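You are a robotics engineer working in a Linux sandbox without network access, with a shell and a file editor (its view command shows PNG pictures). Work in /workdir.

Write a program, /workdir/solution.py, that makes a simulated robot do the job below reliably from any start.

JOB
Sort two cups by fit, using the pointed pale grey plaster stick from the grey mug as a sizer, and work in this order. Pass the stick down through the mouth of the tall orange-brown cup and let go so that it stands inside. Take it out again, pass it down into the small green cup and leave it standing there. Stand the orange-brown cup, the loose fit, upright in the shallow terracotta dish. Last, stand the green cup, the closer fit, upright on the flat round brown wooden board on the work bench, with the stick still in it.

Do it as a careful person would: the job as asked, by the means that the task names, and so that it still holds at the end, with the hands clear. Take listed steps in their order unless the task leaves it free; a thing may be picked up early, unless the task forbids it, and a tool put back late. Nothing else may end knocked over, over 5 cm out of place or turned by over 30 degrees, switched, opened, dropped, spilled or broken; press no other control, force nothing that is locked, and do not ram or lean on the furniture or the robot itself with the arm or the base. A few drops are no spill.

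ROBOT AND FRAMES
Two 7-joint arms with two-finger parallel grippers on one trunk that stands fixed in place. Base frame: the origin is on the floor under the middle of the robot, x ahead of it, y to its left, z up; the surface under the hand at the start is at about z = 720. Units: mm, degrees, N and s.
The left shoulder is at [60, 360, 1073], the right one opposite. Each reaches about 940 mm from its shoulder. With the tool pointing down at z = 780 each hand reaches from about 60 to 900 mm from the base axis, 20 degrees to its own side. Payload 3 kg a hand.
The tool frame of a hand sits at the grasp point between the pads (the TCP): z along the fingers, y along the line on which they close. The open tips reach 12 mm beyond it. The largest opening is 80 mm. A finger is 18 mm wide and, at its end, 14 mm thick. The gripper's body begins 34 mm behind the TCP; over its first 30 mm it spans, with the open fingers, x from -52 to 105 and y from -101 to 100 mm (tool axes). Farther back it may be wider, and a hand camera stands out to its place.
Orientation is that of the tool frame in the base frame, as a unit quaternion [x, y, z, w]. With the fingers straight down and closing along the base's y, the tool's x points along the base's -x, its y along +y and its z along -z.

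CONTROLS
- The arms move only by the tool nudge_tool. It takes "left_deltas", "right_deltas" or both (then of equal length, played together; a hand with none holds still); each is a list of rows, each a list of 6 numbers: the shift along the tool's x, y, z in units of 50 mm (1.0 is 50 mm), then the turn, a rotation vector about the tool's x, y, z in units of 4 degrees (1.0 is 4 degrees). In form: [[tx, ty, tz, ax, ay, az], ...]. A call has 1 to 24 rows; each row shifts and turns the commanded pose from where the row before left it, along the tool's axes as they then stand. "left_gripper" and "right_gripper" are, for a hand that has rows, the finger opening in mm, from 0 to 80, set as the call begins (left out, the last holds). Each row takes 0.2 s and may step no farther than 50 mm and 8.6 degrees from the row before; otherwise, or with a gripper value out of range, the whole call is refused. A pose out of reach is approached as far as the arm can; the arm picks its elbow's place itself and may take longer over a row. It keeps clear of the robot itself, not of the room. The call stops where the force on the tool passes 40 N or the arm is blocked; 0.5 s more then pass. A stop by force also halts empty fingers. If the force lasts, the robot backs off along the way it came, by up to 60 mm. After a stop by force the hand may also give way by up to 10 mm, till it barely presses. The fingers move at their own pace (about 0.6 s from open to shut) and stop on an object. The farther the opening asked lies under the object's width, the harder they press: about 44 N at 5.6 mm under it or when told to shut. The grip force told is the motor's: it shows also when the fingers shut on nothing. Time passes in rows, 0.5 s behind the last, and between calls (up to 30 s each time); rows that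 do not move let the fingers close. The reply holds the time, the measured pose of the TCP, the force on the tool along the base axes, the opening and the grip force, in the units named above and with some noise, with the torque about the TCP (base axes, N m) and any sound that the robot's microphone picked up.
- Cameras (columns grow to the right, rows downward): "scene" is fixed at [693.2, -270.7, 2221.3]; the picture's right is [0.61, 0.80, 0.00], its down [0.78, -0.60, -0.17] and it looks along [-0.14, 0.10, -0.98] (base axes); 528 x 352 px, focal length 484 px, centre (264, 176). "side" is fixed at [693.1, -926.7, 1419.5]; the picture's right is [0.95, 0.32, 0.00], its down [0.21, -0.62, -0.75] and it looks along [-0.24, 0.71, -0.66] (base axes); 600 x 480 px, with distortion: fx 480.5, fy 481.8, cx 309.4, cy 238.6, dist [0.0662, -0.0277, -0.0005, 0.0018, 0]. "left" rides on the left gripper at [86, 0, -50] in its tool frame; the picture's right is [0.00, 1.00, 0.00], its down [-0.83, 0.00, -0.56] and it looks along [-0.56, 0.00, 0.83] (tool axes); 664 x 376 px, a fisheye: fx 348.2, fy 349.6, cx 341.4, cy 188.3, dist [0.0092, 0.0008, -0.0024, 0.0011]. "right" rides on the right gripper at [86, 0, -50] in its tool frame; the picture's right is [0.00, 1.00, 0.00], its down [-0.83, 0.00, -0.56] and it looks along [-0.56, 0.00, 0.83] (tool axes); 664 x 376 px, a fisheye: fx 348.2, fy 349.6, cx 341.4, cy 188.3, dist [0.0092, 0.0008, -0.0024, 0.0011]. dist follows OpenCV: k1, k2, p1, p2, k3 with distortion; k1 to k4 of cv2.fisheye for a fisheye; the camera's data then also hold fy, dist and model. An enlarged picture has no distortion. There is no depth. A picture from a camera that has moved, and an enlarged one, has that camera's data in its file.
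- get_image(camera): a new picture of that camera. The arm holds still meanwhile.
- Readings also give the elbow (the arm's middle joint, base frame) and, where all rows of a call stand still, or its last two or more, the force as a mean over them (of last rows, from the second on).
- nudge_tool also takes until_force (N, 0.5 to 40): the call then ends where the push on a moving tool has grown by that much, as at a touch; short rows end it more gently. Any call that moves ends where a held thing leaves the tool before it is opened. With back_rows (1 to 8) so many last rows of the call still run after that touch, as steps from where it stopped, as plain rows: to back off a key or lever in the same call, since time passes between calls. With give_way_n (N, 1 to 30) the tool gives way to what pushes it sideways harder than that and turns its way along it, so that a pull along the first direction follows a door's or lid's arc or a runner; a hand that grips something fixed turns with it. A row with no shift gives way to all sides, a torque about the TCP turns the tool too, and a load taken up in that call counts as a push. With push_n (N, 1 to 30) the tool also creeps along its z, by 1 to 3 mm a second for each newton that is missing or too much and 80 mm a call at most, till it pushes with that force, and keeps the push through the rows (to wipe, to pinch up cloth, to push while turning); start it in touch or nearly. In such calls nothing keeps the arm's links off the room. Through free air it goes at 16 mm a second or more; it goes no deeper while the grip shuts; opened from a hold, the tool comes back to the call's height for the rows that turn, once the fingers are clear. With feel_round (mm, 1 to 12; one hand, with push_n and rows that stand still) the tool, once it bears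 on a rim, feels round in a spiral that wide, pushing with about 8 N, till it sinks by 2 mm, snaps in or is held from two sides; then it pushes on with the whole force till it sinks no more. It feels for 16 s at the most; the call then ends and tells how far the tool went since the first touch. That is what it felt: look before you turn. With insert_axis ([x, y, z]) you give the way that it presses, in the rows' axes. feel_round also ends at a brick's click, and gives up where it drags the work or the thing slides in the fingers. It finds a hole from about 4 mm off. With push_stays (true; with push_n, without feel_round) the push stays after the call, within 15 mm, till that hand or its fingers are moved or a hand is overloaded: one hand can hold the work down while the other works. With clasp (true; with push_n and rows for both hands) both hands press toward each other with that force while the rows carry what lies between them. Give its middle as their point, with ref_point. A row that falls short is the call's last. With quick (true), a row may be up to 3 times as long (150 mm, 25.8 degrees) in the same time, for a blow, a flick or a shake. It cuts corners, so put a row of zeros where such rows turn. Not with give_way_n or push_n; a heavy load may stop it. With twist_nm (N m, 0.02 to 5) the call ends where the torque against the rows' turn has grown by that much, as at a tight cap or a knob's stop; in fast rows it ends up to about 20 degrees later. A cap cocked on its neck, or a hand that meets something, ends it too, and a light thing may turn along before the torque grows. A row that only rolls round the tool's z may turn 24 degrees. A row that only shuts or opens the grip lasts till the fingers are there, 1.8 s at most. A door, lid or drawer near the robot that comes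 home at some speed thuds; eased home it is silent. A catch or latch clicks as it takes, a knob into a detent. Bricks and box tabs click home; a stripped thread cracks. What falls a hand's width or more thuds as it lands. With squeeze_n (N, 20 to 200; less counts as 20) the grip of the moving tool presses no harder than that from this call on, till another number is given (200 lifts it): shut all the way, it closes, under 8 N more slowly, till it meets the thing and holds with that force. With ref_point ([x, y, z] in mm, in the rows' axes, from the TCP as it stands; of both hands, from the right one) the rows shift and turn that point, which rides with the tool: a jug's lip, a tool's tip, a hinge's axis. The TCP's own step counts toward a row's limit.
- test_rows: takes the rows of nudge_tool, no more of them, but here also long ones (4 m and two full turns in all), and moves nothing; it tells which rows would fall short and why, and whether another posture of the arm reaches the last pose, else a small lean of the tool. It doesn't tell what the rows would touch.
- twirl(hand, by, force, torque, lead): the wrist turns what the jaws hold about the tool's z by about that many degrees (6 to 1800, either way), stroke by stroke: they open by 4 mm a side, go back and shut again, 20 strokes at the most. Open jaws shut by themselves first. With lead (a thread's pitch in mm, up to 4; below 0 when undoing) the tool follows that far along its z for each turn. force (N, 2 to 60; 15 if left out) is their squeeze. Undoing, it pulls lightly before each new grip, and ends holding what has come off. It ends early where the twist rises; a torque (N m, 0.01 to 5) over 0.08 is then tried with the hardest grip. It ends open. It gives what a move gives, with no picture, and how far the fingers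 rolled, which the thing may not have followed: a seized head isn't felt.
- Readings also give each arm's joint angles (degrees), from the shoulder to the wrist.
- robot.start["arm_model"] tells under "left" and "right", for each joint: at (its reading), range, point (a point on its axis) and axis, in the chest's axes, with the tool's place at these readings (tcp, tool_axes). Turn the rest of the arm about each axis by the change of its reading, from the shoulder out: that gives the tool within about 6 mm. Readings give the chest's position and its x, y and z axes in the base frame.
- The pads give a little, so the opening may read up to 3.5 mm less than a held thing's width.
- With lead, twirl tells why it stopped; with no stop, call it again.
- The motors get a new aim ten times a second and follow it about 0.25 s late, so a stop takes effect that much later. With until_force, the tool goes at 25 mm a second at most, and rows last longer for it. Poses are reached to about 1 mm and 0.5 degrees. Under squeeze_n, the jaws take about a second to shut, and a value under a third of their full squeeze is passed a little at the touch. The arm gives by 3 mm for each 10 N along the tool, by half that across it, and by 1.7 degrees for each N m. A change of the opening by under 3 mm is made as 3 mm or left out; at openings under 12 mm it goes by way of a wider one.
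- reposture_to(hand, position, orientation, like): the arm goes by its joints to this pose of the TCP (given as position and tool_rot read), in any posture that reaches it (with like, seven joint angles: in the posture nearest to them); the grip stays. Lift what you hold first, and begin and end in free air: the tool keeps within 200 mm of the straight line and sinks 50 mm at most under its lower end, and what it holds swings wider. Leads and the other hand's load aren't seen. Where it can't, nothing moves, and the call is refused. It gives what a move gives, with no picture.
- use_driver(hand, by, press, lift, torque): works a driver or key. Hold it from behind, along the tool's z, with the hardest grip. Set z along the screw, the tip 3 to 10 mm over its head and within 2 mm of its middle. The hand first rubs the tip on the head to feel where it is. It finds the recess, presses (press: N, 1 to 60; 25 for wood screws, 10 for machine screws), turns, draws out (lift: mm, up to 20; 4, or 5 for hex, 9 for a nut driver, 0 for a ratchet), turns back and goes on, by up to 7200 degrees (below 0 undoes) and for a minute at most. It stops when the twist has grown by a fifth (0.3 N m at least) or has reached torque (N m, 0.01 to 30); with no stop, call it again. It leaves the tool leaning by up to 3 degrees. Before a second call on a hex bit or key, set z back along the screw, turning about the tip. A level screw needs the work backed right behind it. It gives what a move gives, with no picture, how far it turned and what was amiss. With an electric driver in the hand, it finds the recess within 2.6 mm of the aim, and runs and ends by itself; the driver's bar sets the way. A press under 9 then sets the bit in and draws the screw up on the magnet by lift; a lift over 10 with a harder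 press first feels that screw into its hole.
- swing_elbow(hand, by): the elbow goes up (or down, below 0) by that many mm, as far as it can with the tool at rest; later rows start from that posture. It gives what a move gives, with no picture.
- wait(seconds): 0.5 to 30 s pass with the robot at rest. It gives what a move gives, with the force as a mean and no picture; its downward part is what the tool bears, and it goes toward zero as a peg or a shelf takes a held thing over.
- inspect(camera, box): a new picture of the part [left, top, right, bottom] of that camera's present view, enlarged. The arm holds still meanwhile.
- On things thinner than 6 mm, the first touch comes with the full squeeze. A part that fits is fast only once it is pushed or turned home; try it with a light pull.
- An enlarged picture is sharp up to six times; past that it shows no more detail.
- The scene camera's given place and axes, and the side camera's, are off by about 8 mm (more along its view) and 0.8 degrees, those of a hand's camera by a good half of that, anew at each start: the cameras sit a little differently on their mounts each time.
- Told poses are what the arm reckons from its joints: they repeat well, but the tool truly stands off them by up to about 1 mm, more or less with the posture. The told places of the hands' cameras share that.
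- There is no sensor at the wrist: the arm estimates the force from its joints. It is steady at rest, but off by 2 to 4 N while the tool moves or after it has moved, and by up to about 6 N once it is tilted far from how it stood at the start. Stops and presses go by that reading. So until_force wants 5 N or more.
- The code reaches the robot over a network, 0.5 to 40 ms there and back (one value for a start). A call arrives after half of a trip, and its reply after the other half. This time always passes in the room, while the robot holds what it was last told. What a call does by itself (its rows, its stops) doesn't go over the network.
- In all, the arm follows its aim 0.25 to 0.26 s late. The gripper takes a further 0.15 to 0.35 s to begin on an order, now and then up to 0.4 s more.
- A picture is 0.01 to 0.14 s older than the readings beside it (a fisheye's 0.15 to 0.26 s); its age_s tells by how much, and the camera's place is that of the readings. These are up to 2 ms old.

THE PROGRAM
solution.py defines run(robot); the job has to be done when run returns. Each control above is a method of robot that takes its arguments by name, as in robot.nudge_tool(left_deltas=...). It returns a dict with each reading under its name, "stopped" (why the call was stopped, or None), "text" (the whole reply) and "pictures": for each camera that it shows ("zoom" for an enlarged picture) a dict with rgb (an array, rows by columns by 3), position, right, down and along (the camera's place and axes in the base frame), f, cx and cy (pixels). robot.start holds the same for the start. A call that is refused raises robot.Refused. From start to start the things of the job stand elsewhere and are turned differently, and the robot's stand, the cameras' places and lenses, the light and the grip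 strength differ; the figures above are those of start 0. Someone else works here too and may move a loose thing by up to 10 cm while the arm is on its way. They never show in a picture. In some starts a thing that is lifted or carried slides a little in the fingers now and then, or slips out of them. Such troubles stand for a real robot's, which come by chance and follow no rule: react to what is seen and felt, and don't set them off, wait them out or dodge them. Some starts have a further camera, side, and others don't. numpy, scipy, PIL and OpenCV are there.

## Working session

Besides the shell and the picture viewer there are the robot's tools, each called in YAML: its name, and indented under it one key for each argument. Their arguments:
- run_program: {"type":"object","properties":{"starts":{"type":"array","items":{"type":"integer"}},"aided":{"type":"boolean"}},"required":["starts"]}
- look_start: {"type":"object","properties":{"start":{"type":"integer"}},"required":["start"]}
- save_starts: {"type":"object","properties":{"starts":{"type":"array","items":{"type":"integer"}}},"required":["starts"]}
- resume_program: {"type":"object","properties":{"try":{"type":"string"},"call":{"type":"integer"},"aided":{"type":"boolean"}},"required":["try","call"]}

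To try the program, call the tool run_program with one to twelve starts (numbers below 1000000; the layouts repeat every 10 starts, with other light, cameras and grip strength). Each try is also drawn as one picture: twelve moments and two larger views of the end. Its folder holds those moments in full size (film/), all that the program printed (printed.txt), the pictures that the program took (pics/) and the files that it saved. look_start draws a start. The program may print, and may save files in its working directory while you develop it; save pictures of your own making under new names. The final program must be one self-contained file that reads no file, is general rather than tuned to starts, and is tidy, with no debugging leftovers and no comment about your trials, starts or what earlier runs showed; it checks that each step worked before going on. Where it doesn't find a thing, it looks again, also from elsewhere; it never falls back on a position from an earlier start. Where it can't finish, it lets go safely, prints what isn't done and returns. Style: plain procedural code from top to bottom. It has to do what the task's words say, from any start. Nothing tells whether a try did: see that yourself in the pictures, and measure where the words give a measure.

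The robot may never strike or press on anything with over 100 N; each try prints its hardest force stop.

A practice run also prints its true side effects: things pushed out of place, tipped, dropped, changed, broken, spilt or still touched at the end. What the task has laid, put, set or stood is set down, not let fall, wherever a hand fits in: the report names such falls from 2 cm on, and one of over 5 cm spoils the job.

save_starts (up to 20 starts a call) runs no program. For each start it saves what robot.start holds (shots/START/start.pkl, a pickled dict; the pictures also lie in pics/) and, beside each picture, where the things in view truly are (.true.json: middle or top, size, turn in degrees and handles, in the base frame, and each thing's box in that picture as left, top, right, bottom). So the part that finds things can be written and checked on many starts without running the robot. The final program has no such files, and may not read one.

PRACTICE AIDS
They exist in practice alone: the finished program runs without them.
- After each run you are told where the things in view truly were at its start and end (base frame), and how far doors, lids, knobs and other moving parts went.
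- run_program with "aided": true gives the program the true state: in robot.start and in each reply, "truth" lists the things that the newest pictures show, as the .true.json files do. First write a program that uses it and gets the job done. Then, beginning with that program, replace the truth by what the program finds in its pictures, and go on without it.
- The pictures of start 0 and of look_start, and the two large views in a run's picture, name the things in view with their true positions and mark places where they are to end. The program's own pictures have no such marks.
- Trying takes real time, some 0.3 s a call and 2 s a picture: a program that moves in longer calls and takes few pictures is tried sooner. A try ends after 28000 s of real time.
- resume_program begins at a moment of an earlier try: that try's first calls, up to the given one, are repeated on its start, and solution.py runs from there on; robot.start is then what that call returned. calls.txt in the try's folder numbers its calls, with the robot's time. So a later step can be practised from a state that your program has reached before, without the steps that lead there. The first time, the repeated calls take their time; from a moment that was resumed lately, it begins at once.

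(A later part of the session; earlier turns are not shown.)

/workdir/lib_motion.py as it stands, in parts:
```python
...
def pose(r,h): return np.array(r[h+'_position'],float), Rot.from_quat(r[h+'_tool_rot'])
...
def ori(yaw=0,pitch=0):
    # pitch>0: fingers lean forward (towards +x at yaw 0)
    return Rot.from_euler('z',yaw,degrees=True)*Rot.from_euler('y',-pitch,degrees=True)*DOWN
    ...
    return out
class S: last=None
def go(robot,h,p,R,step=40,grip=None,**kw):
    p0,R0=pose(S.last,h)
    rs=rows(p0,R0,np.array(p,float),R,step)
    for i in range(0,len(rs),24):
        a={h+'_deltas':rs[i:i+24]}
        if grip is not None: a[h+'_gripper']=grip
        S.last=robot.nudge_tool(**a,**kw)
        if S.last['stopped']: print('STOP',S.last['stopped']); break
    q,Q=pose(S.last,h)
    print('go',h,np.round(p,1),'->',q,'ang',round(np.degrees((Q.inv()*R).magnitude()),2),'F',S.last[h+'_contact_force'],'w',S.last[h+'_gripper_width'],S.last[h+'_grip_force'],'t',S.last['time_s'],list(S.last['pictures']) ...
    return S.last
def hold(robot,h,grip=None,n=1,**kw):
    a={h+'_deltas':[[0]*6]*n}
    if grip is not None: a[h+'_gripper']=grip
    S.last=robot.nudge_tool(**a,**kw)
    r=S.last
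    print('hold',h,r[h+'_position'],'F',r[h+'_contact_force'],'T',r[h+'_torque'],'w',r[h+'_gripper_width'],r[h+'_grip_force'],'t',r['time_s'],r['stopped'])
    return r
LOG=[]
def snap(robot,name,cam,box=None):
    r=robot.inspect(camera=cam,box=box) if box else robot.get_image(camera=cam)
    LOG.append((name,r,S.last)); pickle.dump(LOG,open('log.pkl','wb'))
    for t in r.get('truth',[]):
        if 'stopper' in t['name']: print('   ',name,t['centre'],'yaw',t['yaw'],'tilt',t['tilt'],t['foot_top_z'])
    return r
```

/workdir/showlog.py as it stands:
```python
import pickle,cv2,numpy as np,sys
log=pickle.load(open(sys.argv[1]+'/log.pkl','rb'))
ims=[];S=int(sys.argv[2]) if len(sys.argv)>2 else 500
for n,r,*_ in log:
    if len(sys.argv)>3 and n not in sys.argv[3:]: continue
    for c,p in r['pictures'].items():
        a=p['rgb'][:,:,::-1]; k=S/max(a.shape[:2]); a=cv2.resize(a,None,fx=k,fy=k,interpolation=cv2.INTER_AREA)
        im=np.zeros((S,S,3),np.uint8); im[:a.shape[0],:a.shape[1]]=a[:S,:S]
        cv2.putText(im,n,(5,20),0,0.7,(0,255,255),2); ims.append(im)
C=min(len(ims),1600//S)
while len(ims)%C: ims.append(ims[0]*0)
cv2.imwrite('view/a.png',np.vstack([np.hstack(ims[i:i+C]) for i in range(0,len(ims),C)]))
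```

```bash
cd /workdir; head -48 runs/006_start11/printed.txt | cut -c1-170; grep "^{" runs/006_start11/printed.txt | cut -c1-900 | sed "s/'truth.*//"; python3 showlog.py runs/006_start11 400 g l l2 pinch lift set pre at side
```

```text
go right [ 512 -166  880] -> [ 512.3 -165.9  879.9] ang 0.36 F [0.6, 0.3, -0.1] w 40.2 0.1 t 44.9 []
go right [ 512 -166  832] -> [ 511.2 -165.9  832.3] ang 0.4 F [0.9, -0.5, 0.6] w 40.2 0.0 t 46.4 []
hold right [511.9, -165.9, 834.3] F [1.2, -0.7, 4.6] T [0.11, 0.13, 0.0] w 12.5 30.8 t 48.4 None
    g [512.0, -174.0, 782.0] yaw -90.0 tilt 17 [723.0, 840.0]
STOP stopped in row 3 (right hand): the held thing left the tool; the commanded pose is now the measured one
go right [ 512 -176  950] -> [ 511.  -168.5  857.5] ang 0.49 F [1.2, 0.0, -0.6] w 0.0 24.5 t 49.4 []
    l [508.0, -186.0, 777.0] yaw -116.0 tilt 32 [717.0, 837.0]
go right [ 512 -176  950] -> [ 512.2 -176.1  950.6] ang 0.37 F [0.3, -1.5, -0.3] w 0.0 24.4 t 52.0 []
    l2 [508.0, -186.0, 777.0] yaw -116.0 tilt 32 [717.0, 837.0]
go right [596.  62. 950.] -> [594.5  62.6 949.4] ang 0.11 F [1.3, -0.4, 0.3] w 0.0 24.2 t 55.3 []
    l3 [508.0, -186.0, 777.0] yaw -116.0 tilt 32 [717.0, 837.0]
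go right [596.  62. 860.] -> [595.6  61.7 860.7] ang 0.57 F [1.1, -0.7, -0.5] w 0.0 23.6 t 57.0 []
go right [596.  62. 815.] -> [596.2  62.4 814.4] ang 0.12 F [3.1, 1.0, -0.1] w 0.0 24.5 t 62.1 []
    in [508.0, -186.0, 777.0] yaw -116.0 tilt 32 [717.0, 837.0]
hold right [596.7, 63.5, 814.0] F [2.8, 1.2, 0.0] T [0.02, 0.25, -0.04] w 40.2 0.0 t 64.1 None
go right [596.  62. 900.] -> [596.   61.1 899.9] ang 0.12 F [1.5, 0.0, -0.9] w 40.2 0.0 t 65.6 []
    up [508.0, -186.0, 777.0] yaw -116.0 tilt 32 [717.0, 837.0]
go right [ 513. -223.  900.] -> [ 512.3 -222.3  899.5] ang 0.56 F [0.5, 2.4, -0.5] w 30.0 0.0 t 69.0 []
go right [ 513. -223.  812.] -> [ 512.9 -223.5  812.2] ang 0.43 F [1.0, 0.7, 0.9] w 30.0 0.0 t 71.3 []
hold right [513.0, -223.5, 812.3] F [1.7, 0.9, 1.1] T [0.2, 0.0, -0.14] w 7.0 30.9 t 73.4 None
    pinch [508.0, -186.0, 777.0] yaw -113.0 tilt 32 [717.0, 837.0]
go right [ 513. -223.  872.] -> [ 513.2 -222.7  872.1] ang 0.43 F [-0.2, 2.7, -3.7] w 7.0 31.0 t 75.2 []
hold right [513.2, -222.3, 871.8] F [0.1, 2.5, -3.4] T [-0.24, 0.03, 0.02] w 7.0 30.9 t 76.3 None
    lift [508.0, -186.0, 835.0] yaw -109.0 tilt 33 [776.0, 895.0]
[{'name': 'brown bisque cup', 'centre': [513.0, -188.0, 827.0], 'size': [78.0, 78.0, 98.0], 'yaw': -178.0, 'tilt': 1, 'foot_top_z': [778.0, 877.0]}]
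go right [ 557 -561  872] -> [ 557.7 -561.4  870.9] ang 0.2 F [1.5, 0.2, -4.5] w 7.0 31.1 t 80.5 []
hold right [557.4, -561.2, 870.7] F [1.4, 0.2, -3.6] T [-0.01, -0.05, 0.03] w 7.0 31.1 t 81.6 None
    over [553.0, -524.0, 835.0] yaw -109.0 tilt 32 [775.0, 894.0]
[{'name': 'brown bisque cup', 'centre': [558.0, -526.0, 827.0], 'size': [78.0, 78.0, 98.0], 'yaw': -178.0, 'tilt': 1, 'foot_top_z': [777.0, 876.0]}]
STOP stopped in row 19 (right hand): the force on the tool changed by as much as was asked; the commanded pose now lies on the row's line, as far along as the tool got
go right [ 557 -561  810] -> [ 557.6 -561.3  820.4] ang 0.47 F [1.4, -0.5, -2.7] w 7.0 30.8 t 86.0 []
hold right [557.6, -561.4, 820.4] F [1.3, -0.7, -0.3] T [0.06, 0.01, -0.09] w 30.0 0.1 t 87.8 None
go right [ 557 -561  950] -> [ 556.6 -560.   949.6] ang 0.16 F [0.4, 0.9, 0.4] w 30.0 0.1 t 89.7 []
    set [553.0, -525.0, 784.0] yaw -108.0 tilt 32 [724.0, 844.0]
[{'name': 'brown bisque cup', 'centre': [558.0, -527.0, 776.0], 'size': [78.0, 78.0, 98.0], 'yaw': -178.0, 'tilt': 0, 'foot_top_z': [727.0, 825.0]}]
go left [ 500  200 1000] -> [ 499.8  200.3 1000.3] ang 0.21 F [-0.1, -0.9, -0.7] w 80.0 0.1 t 93.3 []
go left [520 120 950] -> [520.1 119.3 949.6] ang 0.38 F [0.5, -1.0, -0.1] w 80.0 0.1 t 96.8 []
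time_s: 96.8
left_position: [520.1, 119.3, 949.6]
left_tool_rot: [0.984, -0.176, -0.002, -0.001]
left_contact_force: [0.5, -1.0, -0.1]
left_torque: [0.04, -0.05, 0.03]
left_gripper_width: 80.0
left_grip_force: 0.1
left_joint angles: [30.1, 5.0, -2.4, 131.9, 0.2, 43.4, -172.8]
left_elbow: [157.1, 308.1, 1381.0]
right_position: [556.9, -560.2, 949.9]
right_tool_rot: [0.001, 1.0, -0.001, 0.001]
{'stopped': None, 'text': 'every row is in reach', 'every row is in reach': '', 
{'stopped': None, 'text': 'left hand would fall short: row 5, 6, 7, 8 (row 5: the arm is stretched; short by 29.0 mm and 2.0 degrees; no clear posture reaches the last pose from here)', 'left hand would fall short': 'row 5, 6, 7, 8 (row 5: the arm is stretched; short by 29.0 mm and 2.0 degrees; no clear posture reaches the last pose from here)', 
```

View /workdir/view/a.png

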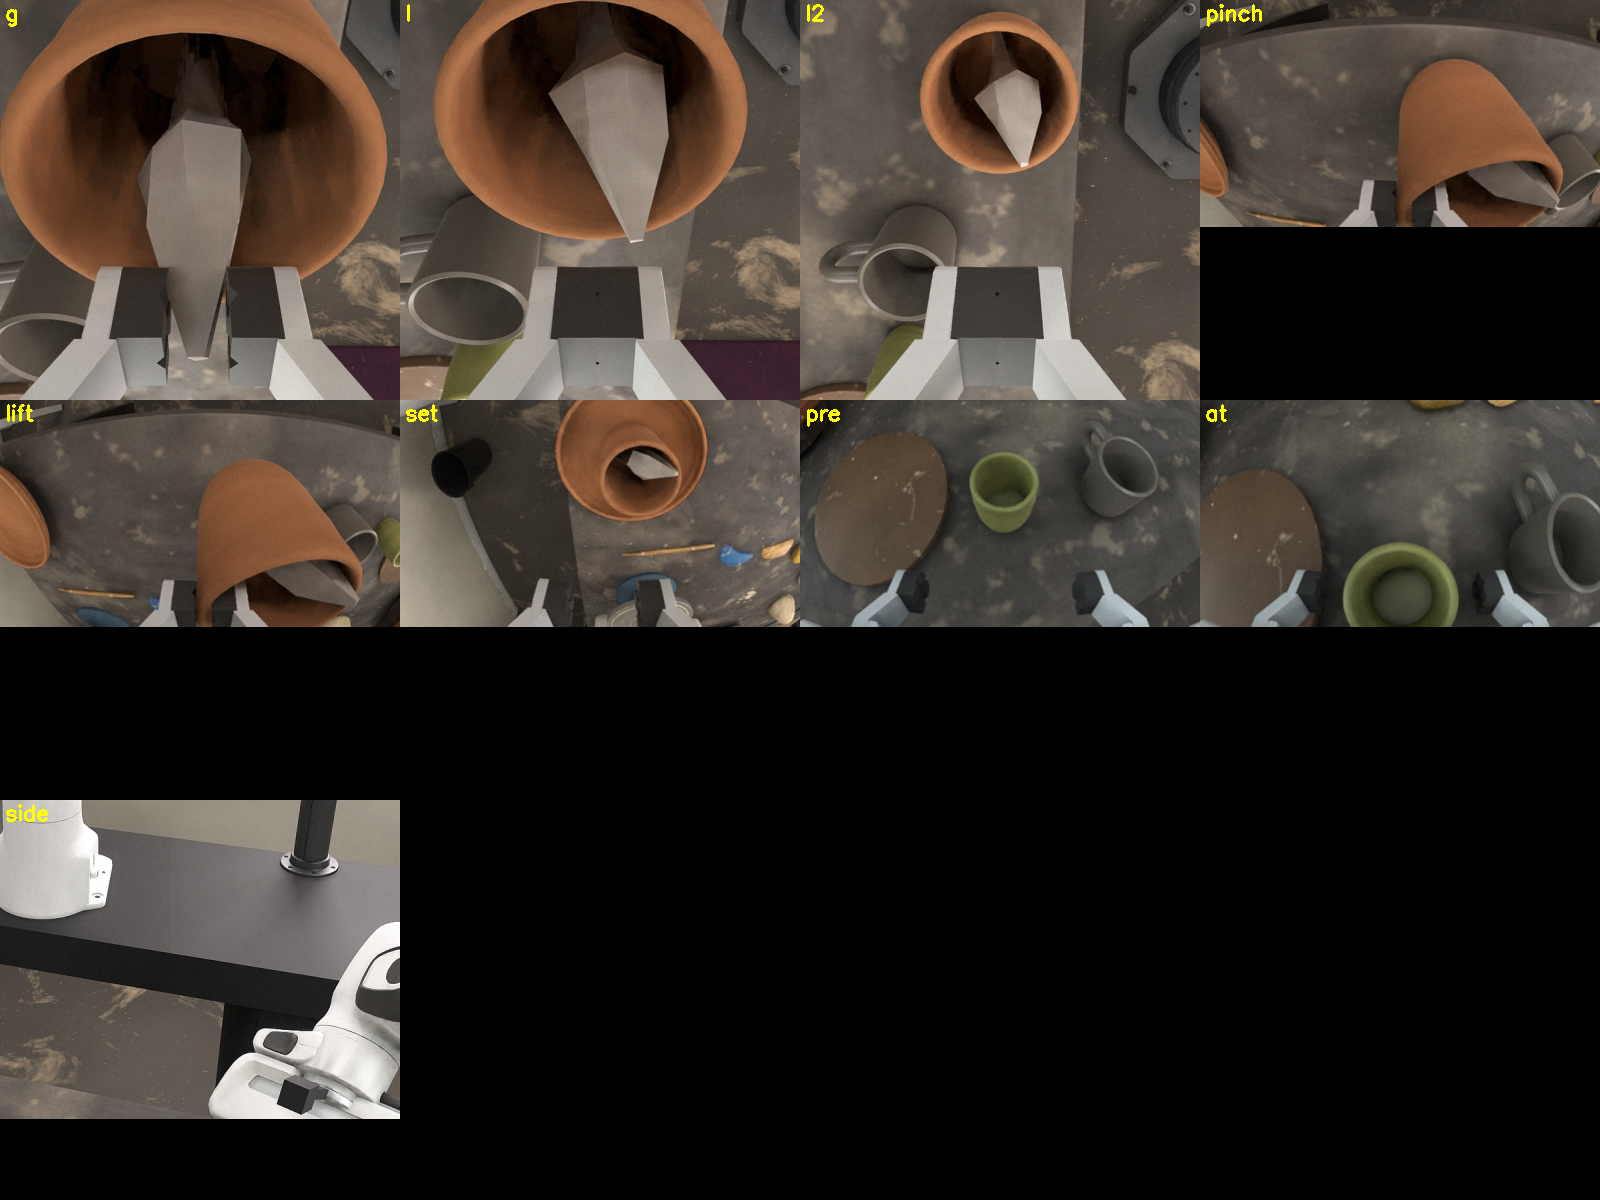

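```bash
cd /workdir; sed -i "s/^    print('go',/    if V: print('go',/; s/^    print('hold',/    if V: print('hold',/; s/^class S: last=None/class S: last=None\nV=True/; s/print('STOP',S.last\['stopped'\])/print('STOP',S.last['stopped'][:90])/" lib_motion.py
cat lib_motion.py > solution.py; cat >> solution.py <<'E'
V=False
def stick(robot):
    r=robot.get_image(camera='right')
    return [t for t in r['truth'] if 'stopper' in t['name']][0]
def run(robot):
    S.last=robot.start
    go(robot,'left',[500,300,1100],ori())
    go(robot,'right',[580,-50,900],ori(),grip=50)
    for tips,sq in ((798,30),(802,30),(806,30)):
      for yaw in (0,-30,-60,-90,-120,-150):
        t=stick(robot); x,y,_=t['centre']
        go(robot,'right',[x,y,870],ori(S.yaw if hasattr(S,'yaw') else 0),grip=50)
        a=getattr(S,'yaw',0)
        go(robot,'right',[x,y,870],ori((a+yaw)/2)); go(robot,'right',[x,y,870],ori(yaw)); S.yaw=yaw
        go(robot,'right',[x,y,tips+12],ori(yaw),step=15); go(robot,'right',[x,y,tips+12],ori(yaw))
        r=hold(robot,'right',0,n=3,squeeze_n=sq); w0=r['right_gripper_width']; z0=r['right_position'][2]; t0=stick(robot)
        r=go(robot,'right',[x,y,tips+27],ori(yaw),step=8); w1=r['right_gripper_width']; t1=stick(robot)
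        r=robot.wait(seconds=8); S.last=r; w2=r['right_gripper_width']; t2=stick(robot)
        go(robot,'right',[x,y,tips+10],ori(yaw),step=2,until_force=5)
        hold(robot,'right',w2+6,n=3); hold(robot,'right',50,n=2); t3=stick(robot)
        print(f"tips {tips} yaw {yaw} syaw {t['yaw']} tilt {t['tilt']} | dz {z0-tips-12:.1f} w {w0} {w1} {w2} | grip {t0['centre']} {t0['yaw']} {t0['tilt']} | {t1['centre'][2]} {t1['tilt']} | {t2['centre'][2]} {t2['tilt']} | rel {t3['centre']} {t3['tilt']}")
E
```

```text
(no output)
```

run_program:
  starts: [11]
  aided: true

```text
start 11: the program ran to its end; ended at 397 s after 292 calls; force stops 2, the hardest at 44 N; side effects: none; picture: runs/007_start11/film.png
truly, at the start (base frame, mm): plaster stopper middle [580.0, -50.0, 782.0], turned -90.0 degrees; brown bisque cup middle [513.0, -188.0, 769.0], turned -178.0 degrees; green cup middle [596.0, 62.0, 751.0], turned -171.0 degrees; terracotta dish middle [557.0, -526.0, 740.0], turned -126.0 degrees; round bat middle [657.0, 201.0, 724.0], turned -89.0 degrees; water pail middle [828.0, 358.0, 907.0], turned -90.0 degrees; grey mug middle [599.0, -50.0, 749.0], turned 0.0 degrees
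truly, at the end (base frame, mm): plaster stopper middle [568.0, -60.0, 780.0], turned -103.0 degrees; brown bisque cup middle [513.0, -188.0, 769.0], turned -178.0 degrees; green cup middle [596.0, 62.0, 751.0], turned -171.0 degrees; terracotta dish middle [557.0, -526.0, 740.0], turned -126.0 degrees; round bat middle [657.0, 201.0, 724.0], turned -89.0 degrees; grey mug middle [597.0, -52.0, 749.0], turned -5.0 degrees; throwing sponge middle [780.0, -40.0, 732.0]; wooden rib middle [773.0, -149.0, 723.0], turned -78.0 degrees; rubber kidney rib middle [779.0, -282.0, 723.0], turned -110.0 degrees; small porcelain lump middle [900.0, 101.0, 750.0]; water pail middle [828.0, 358.0, 907.0], turned -90.0 degrees; wooden modeling stick middle [745.0, -440.0, 724.0], turned -85.0 degrees
1.0, -58.0, 781.0] 17
STOP stopped in row 3 (right hand): the force on the tool changed by as much as was asked; the 
tips 802 yaw -60 syaw -96.0 tilt 17 | dz 0.9 w 25.4 19.1 17.2 | grip [589.0, -61.0, 781.0] -96.0 16 | 782.0 8 | 782.0 8 | rel [586.0, -63.0, 780.0] 18
STOP stopped in row 3 (right hand): the force on the tool changed by as much as was asked; the 
tips 802 yaw -90 syaw -68.0 tilt 18 | dz 0.3 w 25.4 25.7 15.2 | grip [588.0, -62.0, 781.0] -66.0 18 | 781.0 14 | 781.0 16 | rel [578.0, -57.0, 775.0] 32
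STOP stopped in row 7 (right hand): the force on the tool changed by as much as was asked; the 
tips 802 yaw -120 syaw -78.0 tilt 32 | dz 0.1 w 0.0 0.0 0.0 | grip [573.0, -61.0, 777.0] -75.0 37 | 776.0 32 | 776.0 32 | rel [574.0, -56.0, 776.0] 32
tips 802 yaw -150 syaw -59.0 tilt 32 | dz 55.5 w 0.0 0.0 0.0 | grip [574.0, -56.0, 776.0] -59.0 32 | 776.0 32 | 776.0 32 | rel [574.0, -56.0, 776.0] 32
STOP stopped in row 9 (right hand): the force on the tool changed by as much as was asked; the 
tips 806 yaw 0 syaw -59.0 tilt 32 | dz 0.4 w 0.0 0.0 0.0 | grip [567.0, -48.0, 777.0] -60.0 33 | 776.0 31 | 776.0 31 | rel [571.0, -49.0, 776.0] 32
STOP stopped in row 6 (right hand): the force on the tool changed by as much as was asked; the 
tips 806 yaw -30 syaw -61.0 tilt 32 | dz 0.7 w 0.0 0.0 0.0 | grip [568.0, -43.0, 777.0] -64.0 34 | 776.0 31 | 776.0 31 | rel [570.0, -53.0, 775.0] 32
STOP stopped in row 4 (right hand): the force on the tool passed its limit at 40 N (the reading
STOP stopped in row 1 (right hand): the force on the tool passed its limit at 44 N (the reading
STOP stopped in row 6 (right hand): the force on the tool changed by as much as was asked; the 
tips 806 yaw -60 syaw -89.0 tilt 32 | dz 15.9 w 0.0 0.0 0.0 | grip [570.0, -50.0, 776.0] -88.0 32 | 776.0 32 | 776.0 32 | rel [559.0, -56.0, 778.0] 44
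STOP stopped in row 3 (right hand): the force on the tool changed by as much as was asked; the 
tips 806 yaw -90 syaw -87.0 tilt 44 | dz 5.2 w 20.7 17.2 17.2 | grip [573.0, -51.0, 779.0] -95.0 22 | 781.0 12 | 782.0 12 | rel [566.0, -58.0, 781.0] 17
STOP stopped in row 9 (right hand): the force on the tool changed by as much as was asked; the 
tips 806 yaw -120 syaw -99.0 tilt 17 | dz 0.1 w 23.8 23.8 23.8 | grip [566.0, -58.0, 781.0] -100.0 16 | 796.0 16 | 796.0 16 | rel [568.0, -60.0, 780.0] 18
tips 806 yaw -150 syaw -103.0 tilt 18 | dz 51.1 w 0.0 0.0 0.0 | grip [568.0, -60.0, 780.0] -103.0 18 | 780.0 18 | 780.0 18 | rel [568.0, -60.0, 780.0] 18
```

```bash
cd /workdir; grep -v "STOP.*changed" runs/007_start11/printed.txt | head -8
```

```text
tips 798 yaw 0 syaw -90.0 tilt 0 | dz 0.6 w 27.7 27.7 27.7 | grip [580.0, -50.0, 782.0] -90.0 1 | 796.0 1 | 796.0 1 | rel [581.0, -50.0, 782.0] 0
tips 798 yaw -30 syaw -90.0 tilt 0 | dz 0.7 w 27.7 27.7 27.7 | grip [581.0, -50.0, 782.0] -90.0 1 | 796.0 1 | 796.0 1 | rel [581.0, -51.0, 782.0] 0
tips 798 yaw -60 syaw -89.0 tilt 0 | dz -0.1 w 28.1 28.1 28.1 | grip [581.0, -51.0, 782.0] -89.0 1 | 797.0 1 | 797.0 1 | rel [580.0, -51.0, 782.0] 0
tips 798 yaw -90 syaw -89.0 tilt 0 | dz -0.6 w 28.1 28.1 28.1 | grip [580.0, -51.0, 782.0] -89.0 0 | 798.0 0 | 798.0 0 | rel [580.0, -50.0, 782.0] 0
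tips 798 yaw -120 syaw -89.0 tilt 0 | dz -0.7 w 28.1 28.9 19.5 | grip [580.0, -50.0, 782.0] -88.0 1 | 782.0 2 | 782.0 1 | rel [578.0, -50.0, 782.0] 0
tips 798 yaw -150 syaw -92.0 tilt 0 | dz 60.3 w 0.0 0.0 0.0 | grip [578.0, -50.0, 782.0] -92.0 0 | 782.0 0 | 782.0 0 | rel [588.0, -61.0, 781.0] 17
tips 802 yaw 0 syaw -92.0 tilt 17 | dz 0.2 w 25.7 25.4 25.4 | grip [589.0, -58.0, 781.0] -92.0 15 | 795.0 13 | 794.0 13 | rel [592.0, -57.0, 780.0] 18
tips 802 yaw -30 syaw -95.0 tilt 18 | dz 0.7 w 25.4 25.4 25.4 | grip [591.0, -58.0, 781.0] -96.0 17 | 794.0 17 | 794.0 17 | rel [591.0, -58.0, 781.0] 17
```

```bash
cd /workdir; sed -n 66,84p runs/007_start11/calls.txt | tr '\n' ';'; cat lib_motion.py > solution.py; cat >> solution.py <<'E'
def run(robot):
    S.last=robot.start
    print(robot.start['text'])
    p,R=pose(S.last,'right')
    for i in range(1,5):
        go(robot,'right',p+[0,0,4*i],R,step=8)
        snap(robot,'s%d'%i,'right',[201,96,481,376])
    hold(robot,'right',n=5)
    snap(robot,'e','right',[201,96,481,376])
E
```

```text
66 89.2 s get_image;67 89.2 s get_image;68 90.1 s nudge_tool;69 91.3 s nudge_tool;70 92.4 s nudge_tool;71 93.9 s nudge_tool;72 94.6 s nudge_tool;73 96.7 s nudge_tool;74 96.7 s get_image;75 97.6 s nudge_tool;76 97.6 s get_image;77 106.2 s wait;78 106.2 s get_image;79 107.2 s nudge_tool;80 108.6 s nudge_tool;81 109.7 s nudge_tool;82 109.7 s get_image;83 109.7 s get_image;84 110.7 s nudge_tool;
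```

resume_program:
  try: "007_start11"
  call: 74
  aided: true

```text
start 11: the program ran to its end; ended at 101 s after 10 calls; force stops 0; side effects: plaster stopper is still touched; picture: runs/008_start11/film.png
truly, at the start (base frame, mm): plaster stopper middle [580.0, -50.0, 782.0], turned -90.0 degrees; brown bisque cup middle [513.0, -188.0, 769.0], turned -178.0 degrees; green cup middle [596.0, 62.0, 751.0], turned -171.0 degrees; terracotta dish middle [557.0, -526.0, 740.0], turned -126.0 degrees; round bat middle [657.0, 201.0, 724.0], turned -89.0 degrees; water pail middle [828.0, 358.0, 907.0], turned -90.0 degrees; grey mug middle [599.0, -50.0, 749.0], turned 0.0 degrees
truly, at the end (base frame, mm): plaster stopper middle [580.0, -48.0, 782.0], turned -93.0 degrees; brown bisque cup middle [513.0, -188.0, 769.0], turned -178.0 degrees; green cup middle [596.0, 62.0, 751.0], turned -171.0 degrees; terracotta dish middle [557.0, -526.0, 740.0], turned -126.0 degrees; round bat middle [657.0, 201.0, 724.0], turned -89.0 degrees; grey mug middle [599.0, -50.0, 749.0], turned 0.0 degrees; throwing sponge middle [780.0, -40.0, 732.0]; wooden rib middle [773.0, -149.0, 723.0], turned -78.0 degrees; rubber kidney rib middle [779.0, -282.0, 723.0], turned -110.0 degrees; small porcelain lump middle [900.0, 101.0, 750.0]; water pail middle [828.0, 358.0, 907.0], turned -90.0 degrees; wooden modeling stick middle [745.0, -440.0, 724.0], turned -85.0 degrees
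taken
go right [580.1 -49.5 813.6] -> [580.2 -49.9 813.9] ang 0.16 F [0.5, 0.9, -0.2] w 28.1 31.2 t 97.4 []
    s1 [580.0, -50.0, 786.0] yaw -89.0 tilt 1 [730.0, 843.0]
go right [580.1 -49.5 817.6] -> [580.  -49.7 816.9] ang 0.0 F [1.2, 0.4, 0.0] w 28.1 31.2 t 98.2 []
    s2 [580.0, -50.0, 790.0] yaw -89.0 tilt 1 [733.0, 846.0]
go right [580.1 -49.5 821.6] -> [579.9 -49.7 822. ] ang 0.0 F [0.3, 0.4, -0.5] w 28.1 31.1 t 99.0 []
    s3 [580.0, -50.0, 795.0] yaw -89.0 tilt 1 [738.0, 851.0]
go right [580.1 -49.5 825.6] -> [580.7 -48.8 826.4] ang 0.0 F [1.4, 0.6, -0.2] w 28.9 0.0 t 99.8 []
    s4 [581.0, -48.0, 782.0] yaw -94.0 tilt 3 [725.0, 839.0]
hold right [580.5, -48.6, 827.1] F [1.2, 1.0, 2.0] T [-0.05, 0.13, -0.09] w 19.1 31.3 t 101.3 None
    e [580.0, -48.0, 782.0] yaw -93.0 tilt 2 [725.0, 839.0]
```

```bash
cd /workdir; cat lib_motion.py > solution.py; cat >> solution.py <<'E'
V=False
def snap(robot,name,cam,box=None):
    S.last=robot.wait(seconds=0.5)
    r=robot.inspect(camera=cam,box=box) if box else robot.get_image(camera=cam)
    LOG.append((name,r,S.last))
def run(robot):
    S.last=robot.start
    go(robot,'left',[450,400,1100],ori())
    go(robot,'right',[560,-330,950],ori())
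    for w in (80,50,20):
        hold(robot,'right',w,n=3)
        snap(robot,'fin%d'%w,'right')
        snap(robot,'finz%d'%w,'right',[130,250,560,376] if w>20 else [230,250,450,376])
    hold(robot,'right',80,n=3)
    snap(robot,'finzl','right',[100,250,260,376])
    k=0
    for p,yaw,pitch in [((560,-330,900),0,0),((560,-330,900),0,-30),((520,-330,880),0,20),((600,-300,900),-60,0),((600,-300,900),-60,-25),((600,-330,900),45,0),((600,-330,900),90,0),((600,-330,900),135,0),((600,-330,900),180,0),((600,-330,1000),180,-20),((600,-330,1000),90,-20),((600,-330,1000),0,-20)]:
        go(robot,'right',p,ori(yaw,pitch)); snap(robot,'v%d'%k,'right'); k+=1
    go(robot,'right',[480,-330,1000],ori(90,0))
    go(robot,'right',[513,-400,870],ori(90,30)); snap(robot,'brown','right',[266,80,416,230])
    go(robot,'right',[557,-330,960],ori(0,0))
    go(robot,'right',[557,-330,860],ori(-90,20)); snap(robot,'dish','right',[190,80,490,300])
    go(robot,'right',[500,-330,1000],ori(0,0))
    go(robot,'right',[440,20,1000],ori(0,0))
    go(robot,'right',[440,20,860],ori(0,25)); snap(robot,'green','right',[230,100,480,300])
    pickle.dump(LOG,open('log.pkl','wb'))
E
```

```text
(no output)
```

run_program:
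  starts: [1]
  aided: true

```text
start 1: the program ran to its end; ended at 77 s after 69 calls; force stops 0; side effects: none; picture: runs/009_start1/film.png
truly, at the start (base frame, mm): plaster stopper middle [580.0, -50.0, 782.0], turned -90.0 degrees; brown bisque cup middle [513.0, -188.0, 769.0], turned -178.0 degrees; green cup middle [596.0, 62.0, 751.0], turned -171.0 degrees; terracotta dish middle [557.0, -526.0, 740.0], turned -126.0 degrees; round bat middle [657.0, 201.0, 724.0], turned -89.0 degrees; grey mug middle [599.0, -50.0, 749.0], turned 0.0 degrees
truly, at the end (base frame, mm): plaster stopper middle [580.0, -50.0, 782.0], turned -90.0 degrees; brown bisque cup middle [513.0, -188.0, 769.0], turned -178.0 degrees; green cup middle [596.0, 62.0, 751.0], turned -171.0 degrees; terracotta dish middle [557.0, -526.0, 740.0], turned -126.0 degrees; round bat middle [657.0, 201.0, 724.0], turned -89.0 degrees; grey mug middle [599.0, -50.0, 749.0], turned 0.0 degrees; throwing sponge middle [780.0, -40.0, 732.0]; wooden rib middle [773.0, -149.0, 723.0], turned -78.0 degrees; water pail middle [829.0, 358.0, 907.0], turned -90.0 degrees
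truly, parts that move: banding wheel head turns from 0 (shut) to 360 (open) degrees: -0 at the start, -0 to -0 on the way, -0 at the end; mister trigger turns from 0 (shut) to 20 (open) degrees: -0 at the start, -0 to -0 on the way, -0 at the end
```

```bash
cd /workdir; python3 showlog.py runs/009_start1 664 finzl finz20 brown dish green finz80
```

```text
(no output)
```

View /workdir/view/a.png

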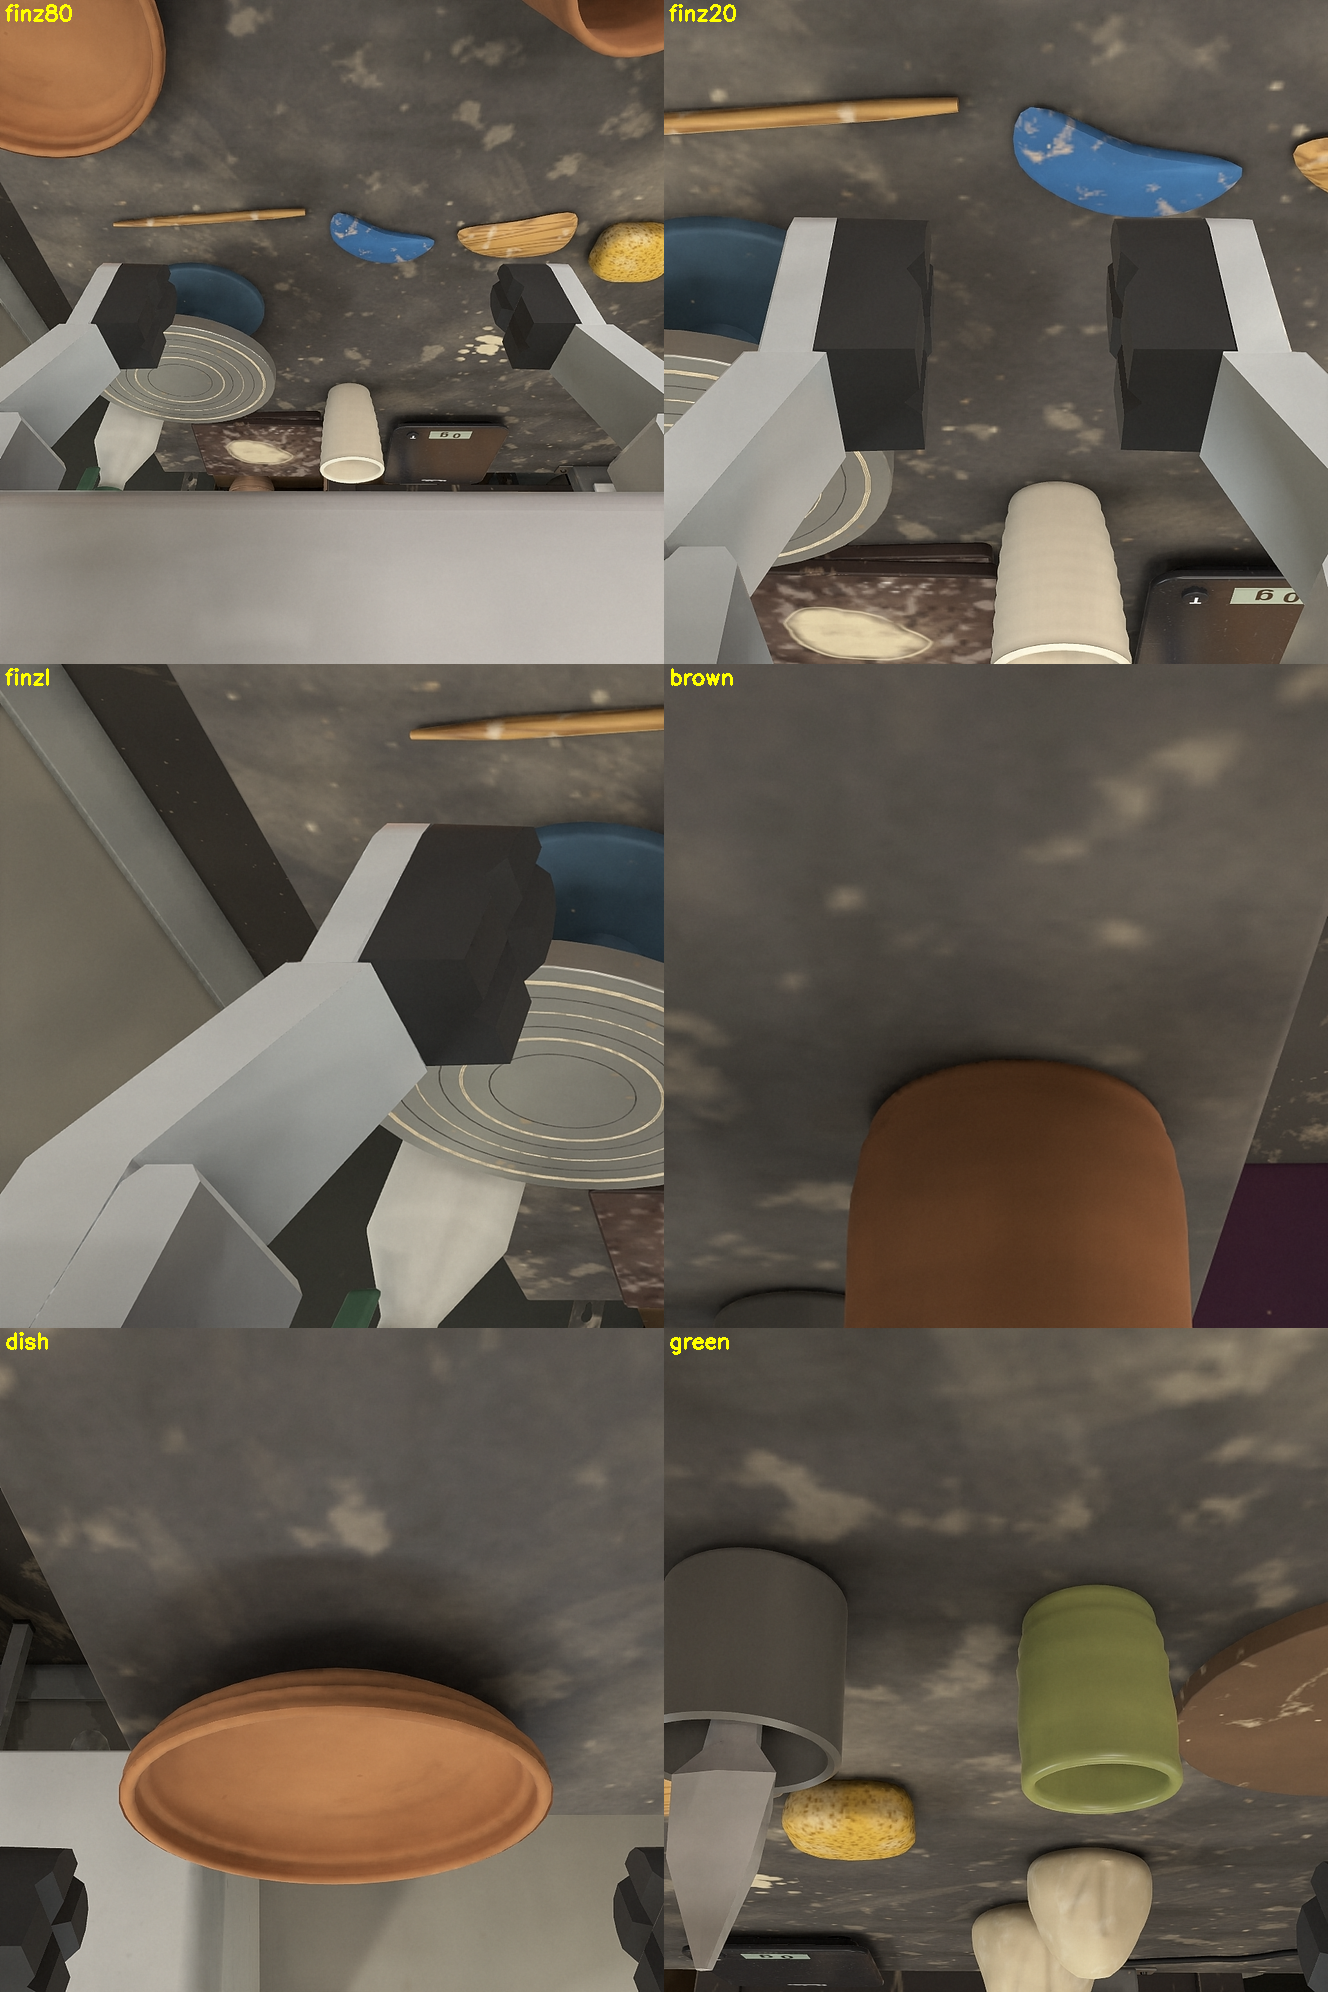

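```bash
cd /workdir; cat > geo.py <<'E'
import numpy as np, cv2
from scipy.spatial.transform import Rotation as Rot
def cam_of(pic,reply=None,hand=None,off=None):
    c=dict(pic); R=np.array([pic['right'],pic['down'],pic['along']]).T
    R=Rot.from_matrix(R).as_matrix(); p=np.array(pic['position'],float)
    if off is not None:
        p=p+R@off[:3]; R=R@Rot.from_rotvec(np.radians(off[3:6])).as_matrix()
    c['R']=R;c['p']=p; return c
def proj(c,P):
    q=(P-c['p'])@c['R']
    if c.get('model')=='fisheye':
        r=np.hypot(q[...,0],q[...,1])+1e-9; th=np.arctan2(r,q[...,2]); k=c['dist']; t2=th*th
        s=th*(1+t2*(k[0]+t2*(k[1]+t2*(k[2]+t2*k[3]))))/r
    else: s=1/q[...,2]
    return np.stack([c['cx']+c['f']*q[...,0]*s,c['cy']+c.get('fy',c['f'])*q[...,1]*s],-1)
def ray(c,uv):
    uv=np.asarray(uv,float)
    x=(uv[...,0]-c['cx'])/c['f']; y=(uv[...,1]-c['cy'])/c.get('fy',c['f'])
    if c.get('model')=='fisheye':
        d=np.hypot(x,y)+1e-12; th=d.copy(); k=c['dist']
        for _ in range(6):
            t2=th*th; th=d/(1+t2*(k[0]+t2*(k[1]+t2*(k[2]+t2*k[3]))))
        v=np.stack([np.sin(th)*x/d,np.sin(th)*y/d,np.cos(th)],-1)
    else:
        v=np.stack([x,y,np.ones_like(x)],-1); v/=np.linalg.norm(v,axis=-1,keepdims=True)
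    return v@c['R'].T
def onplane(c,uv,z):
    d=ray(c,uv); return c['p']+d*((z-c['p'][2])/d[...,2])[...,None]
E
cat > ba.py <<'E'
import pickle,sys,numpy as np,cv2
from geo import *
from scipy.optimize import least_squares
def ba(pics,xr=(470,850),yr=(-650,50),verbose=True):
    off=np.zeros(6); Z=720.
    xs=np.arange(*xr,0.5); ys=np.arange(*yr,0.5)
    for it in range(2):
        G=np.stack([*np.meshgrid(xs,ys,indexing='ij'),np.full((len(xs),len(ys)),Z)],-1)
        tops=[]
        for p in pics:
            c=cam_of(p,off=off); uv=proj(c,G).astype(np.float32)
            im=cv2.remap(p['rgb'].astype(np.float32),uv[...,0],uv[...,1],cv2.INTER_LINEAR)
            d=G-c['p']; ok=(uv[...,0]>2)&(uv[...,0]<660)&(uv[...,1]>2)&(uv[...,1]<260)&(np.linalg.norm(d,axis=-1)<1.6*(c['p'][2]-Z))
            ok&=(im.max(-1)-im.min(-1))<0.33*im.max(-1)
            g=np.log(im.mean(-1)+5); g=cv2.GaussianBlur(g,(0,0),1.5)-cv2.GaussianBlur(g,(0,0),12)
            tops.append((g,ok,c))
        M=[];H=40;Sr=30 if it==0 else 8
        for a in range(len(pics)):
            for b in range(a):
                for i in range(H+Sr,len(xs)-H-Sr,60):
                    for j in range(H+Sr,len(ys)-H-Sr,60):
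                        if not(tops[a][1][i-H:i+H,j-H:j+H].all() and tops[b][1][i-H-Sr:i+H+Sr,j-H-Sr:j+H+Sr].all()): continue
                        r=cv2.matchTemplate(tops[b][0][i-H-Sr:i+H+Sr,j-H-Sr:j+H+Sr],tops[a][0][i-H:i+H,j-H:j+H],cv2.TM_CCOEFF_NORMED)
                        u,v=np.unravel_index(r.argmax(),r.shape)
                        if r[u,v]<0.85 or min(u,v)==0 or max(u,v)==2*Sr: continue
                        du=0.5*(r[u-1,v]-r[u+1,v])/(r[u-1,v]-2*r[u,v]+r[u+1,v]); dv=0.5*(r[u,v-1]-r[u,v+1])/(r[u,v-1]-2*r[u,v]+r[u,v+1])
                        P=G[i,j]; Q=P+np.array([u+du-Sr,v+dv-Sr,0])*0.5
                        M.append((a,b,*proj(tops[a][2],P),*proj(tops[b][2],Q)))
        M=np.array(M)
        def res(x):
            A=np.zeros((len(M),3));B=A.copy()
            for k,p in enumerate(pics):
                c=cam_of(p,off=x[:6]); m=M[:,0]==k; A[m]=onplane(c,M[m,2:4],x[6]); m=M[:,1]==k; B[m]=onplane(c,M[m,4:6],x[6])
            return (A-B)[:,:2].ravel()
        s=least_squares(res,np.r_[off,Z],loss='soft_l1',f_scale=0.5); off=s.x[:6]; Z=s.x[6]
        if verbose: print(len(M),np.round(s.x,2),'med',np.median(abs(s.fun)).round(2))
    return off,Z
if __name__=='__main__':
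    log=pickle.load(open(sys.argv[1]+'/log.pkl','rb'))
    ba([r['pictures']['right'] for n,r,_ in log if n[0]=='v'])
E
python3 ba.py runs/009_start1
python3 - <<'E'
import pickle,numpy as np
from geo import *
log=pickle.load(open('/workdir/runs/009_start1/log.pkl','rb'))
for n,r,l in log[:9]:
    p=list(r['pictures'].values())[0]; c=cam_of(p); T=Rot.from_quat(l['right_tool_rot']).as_matrix()
    print(n,l['right_gripper_width'],np.round(T.T@(c['p']-l['right_position']),2),np.round(T.T@c['R'],4).ravel(),p['f'],p['cx'],p['cy'],[k for k in r if k not in('pictures','truth')])
E
```

```text
1313 [-1.5000e+00  3.7400e+00 -2.4100e+00 -2.8000e-01 -1.6000e-01 -2.0000e-02
  7.1968e+02] med 0.12
1744 [-1.4800e+00  3.7000e+00 -2.4900e+00 -2.8000e-01 -1.6000e-01 -3.0000e-02
  7.1964e+02] med 0.11
fin80 80.0 [ 86.6  -0.1 -49.9] [-7.000e-04 -8.268e-01 -5.625e-01  1.000e+00 -2.000e-04 -9.000e-04
  6.000e-04 -5.625e-01  8.268e-01] 348.2 341.4 188.3 ['stopped', 'text', 'taken']
finz80 80.0 [ 86.6  -0.1 -49.9] [-7.000e-04 -8.268e-01 -5.625e-01  1.000e+00 -2.000e-04 -9.000e-04
  7.000e-04 -5.625e-01  8.268e-01] 416.0 324.3 149.7 ['stopped', 'text', '1.19 times; it has an f, cx and cy of its own']
fin50 50.0 [ 86.6  -0.1 -49.9] [-7.000e-04 -8.268e-01 -5.625e-01  1.000e+00 -2.000e-04 -9.000e-04
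  7.000e-04 -5.625e-01  8.268e-01] 348.2 341.4 188.3 ['stopped', 'text', 'taken']
finz50 50.0 [ 86.6  -0.1 -49.9] [-7.000e-04 -8.268e-01 -5.625e-01  1.000e+00 -2.000e-04 -1.000e-03
  7.000e-04 -5.625e-01  8.268e-01] 416.0 324.3 149.7 ['stopped', 'text', '1.19 times; it has an f, cx and cy of its own']
fin20 19.9 [ 86.6  -0.1 -49.9] [-7.000e-04 -8.268e-01 -5.625e-01  1.000e+00 -2.000e-04 -9.000e-04
  7.000e-04 -5.625e-01  8.268e-01] 348.2 341.4 188.3 ['stopped', 'text', 'taken']
finz20 19.9 [ 86.6  -0.1 -49.9] [-7.000e-04 -8.268e-01 -5.625e-01  1.000e+00 -1.000e-04 -1.000e-03
  7.000e-04 -5.625e-01  8.268e-01] 915.7 336.5 -32.2 ['stopped', 'text', '2.63 times; it has an f, cx and cy of its own']
finzl 80.0 [ 86.6  -0.1 -49.9] [-6.000e-04 -8.268e-01 -5.625e-01  1.000e+00 -1.000e-04 -9.000e-04
  7.000e-04 -5.625e-01  8.268e-01] 950.3 892.2 -99.9 ['stopped', 'text', '2.73 times; it has an f, cx and cy of its own']
v0 80.0 [ 86.7   0.3 -49.9] [-5.000e-04 -8.265e-01 -5.629e-01  1.000e+00 -1.000e-04 -7.000e-04
  5.000e-04 -5.629e-01  8.265e-01] 348.2 341.4 188.3 ['stopped', 'text', 'taken']
v1 80.0 [ 8.626e+01  8.000e-02 -4.948e+01] [ 1.100e-03 -8.265e-01 -5.629e-01  1.000e+00  1.400e-03 -2.000e-04
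  1.000e-03 -5.629e-01  8.265e-01] 348.2 341.4 188.3 ['stopped', 'text', 'taken']
```

```bash
cd /workdir; python3 - <<'E'
import pickle,numpy as np
from geo import *
log={n:(r,l) for n,r,l in pickle.load(open('/workdir/runs/009_start1/log.pkl','rb'))}
off=np.array([-1.48,3.7,-2.49,-.28,-.16,-.03])
def toolcam(n):
    r,l=log[n]; p=list(r['pictures'].values())[0]; c=cam_of(p,off=off); T=Rot.from_quat(l['right_tool_rot']).as_matrix()
    c['p']=T.T@(c['p']-l['right_position']); c['R']=T.T@c['R']; return c
c=toolcam('finz20'); d=toolcam('finzl')
def sub(c,uv):
    g=cv2.cvtColor(c['rgb'],cv2.COLOR_RGB2GRAY); return cv2.cornerSubPix(g,np.array([[uv]],np.float32),(4,4),(-1,-1),(3,40,0.01))[0,0]
pts={'A':((172,218.5),(543,219),(430,160)),'B':((131,217.5),(583,218.5),(388,160)),'C':((95,351),(623,352),(301,298)),'E':((163,351.5),(559,352),(372,299)),'F':((182,455),(536,456),(427,407))}
for k,(l,r,z) in pts.items():
    l,r,z=sub(c,l),sub(c,r),sub(d,z)
    o1=c['p']+[0,9.95,0]; o2=d['p']+[0,40,0]; a=ray(c,l); b=ray(d,z)
    t=np.linalg.lstsq(np.c_[a,-b],o2-o1,rcond=None)[0]; P=(o1+a*t[0]+o2+b*t[1])/2
    rr=ray(c,r); Q=c['p']+rr*(P[0]-c['p'][0])/rr[0]-[0,9.95,0]
    print(k,np.round(P,2),np.round(Q,2),np.round(np.linalg.norm(o1+a*t[0]-o2-b*t[1]),2))
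E
```

```text
A [ 7.75 -9.44 11.2 ] [ 7.75  9.84 11.28] 0.05
B [  7.53 -14.06  11.49] [ 7.53 14.4  11.38] 0.06
C [  8.49 -14.23  -4.83] [ 8.49 14.37 -4.85] 0.02
E [ 8.65 -7.92 -5.02] [ 8.65  8.45 -4.88] 0.05
F [-9.59 -8.01 -4.82] [-9.59  8.5  -4.76] 0.53
```

```bash
cd /workdir; head -8 runs/006_start11/calls.txt | tr '\n' ';'; sed -n 38,48p runs/006_start11/calls.txt | tr '\n' ';'; cat lib_motion.py > solution.py; cat >> solution.py <<'E'
def run(robot):
    S.last=robot.start
    x,y=513,-188
    p,R=pose(S.last,'right')
    go(robot,'right',[p[0],p[1],880],R,grip=80)
    r=snap(robot,'a','right',[201,96,481,376])
    t=[t for t in r['truth'] if 'stopper' in t['name']][0]
    yaw=12 if t['tilt']>25 else 0
    R=ori(yaw)
    go(robot,'right',[x,y,880],R)
    go(robot,'right',[x,y,831.5],R,step=10);go(robot,'right',[x,y,831.5],R)
    for w in (65,50,40,31):
        hold(robot,'right',w,n=2)
        snap(robot,'w%d'%w,'right',[201,96,481,376])
    go(robot,'right',[x,y,815],R,step=2,until_force=6)
    snap(robot,'down','right',[201,96,481,376])
    hold(robot,'right',0,n=3,squeeze_n=30)
    snap(robot,'shut','right',[201,96,481,376])
    go(robot,'right',[x,y,825],R,step=3)
    snap(robot,'l1','right',[201,96,481,376])
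    go(robot,'right',[x,y,930],R,step=10)
    snap(robot,'l2','right',[201,96,481,376])
E
```

```text
1 1.4 s nudge_tool;2 3.9 s nudge_tool;3 5.6 s nudge_tool;4 6.6 s nudge_tool;5 8.5 s nudge_tool;6 8.5 s inspect;7 10.2 s nudge_tool;8 12.4 s nudge_tool;38 41.7 s nudge_tool;39 41.7 s inspect;40 44.9 s nudge_tool;41 46.4 s nudge_tool;42 48.4 s nudge_tool;43 48.4 s inspect;44 49.4 s nudge_tool;45 49.5 s inspect;46 52.0 s nudge_tool;47 52.0 s inspect;48 55.3 s nudge_tool;
```

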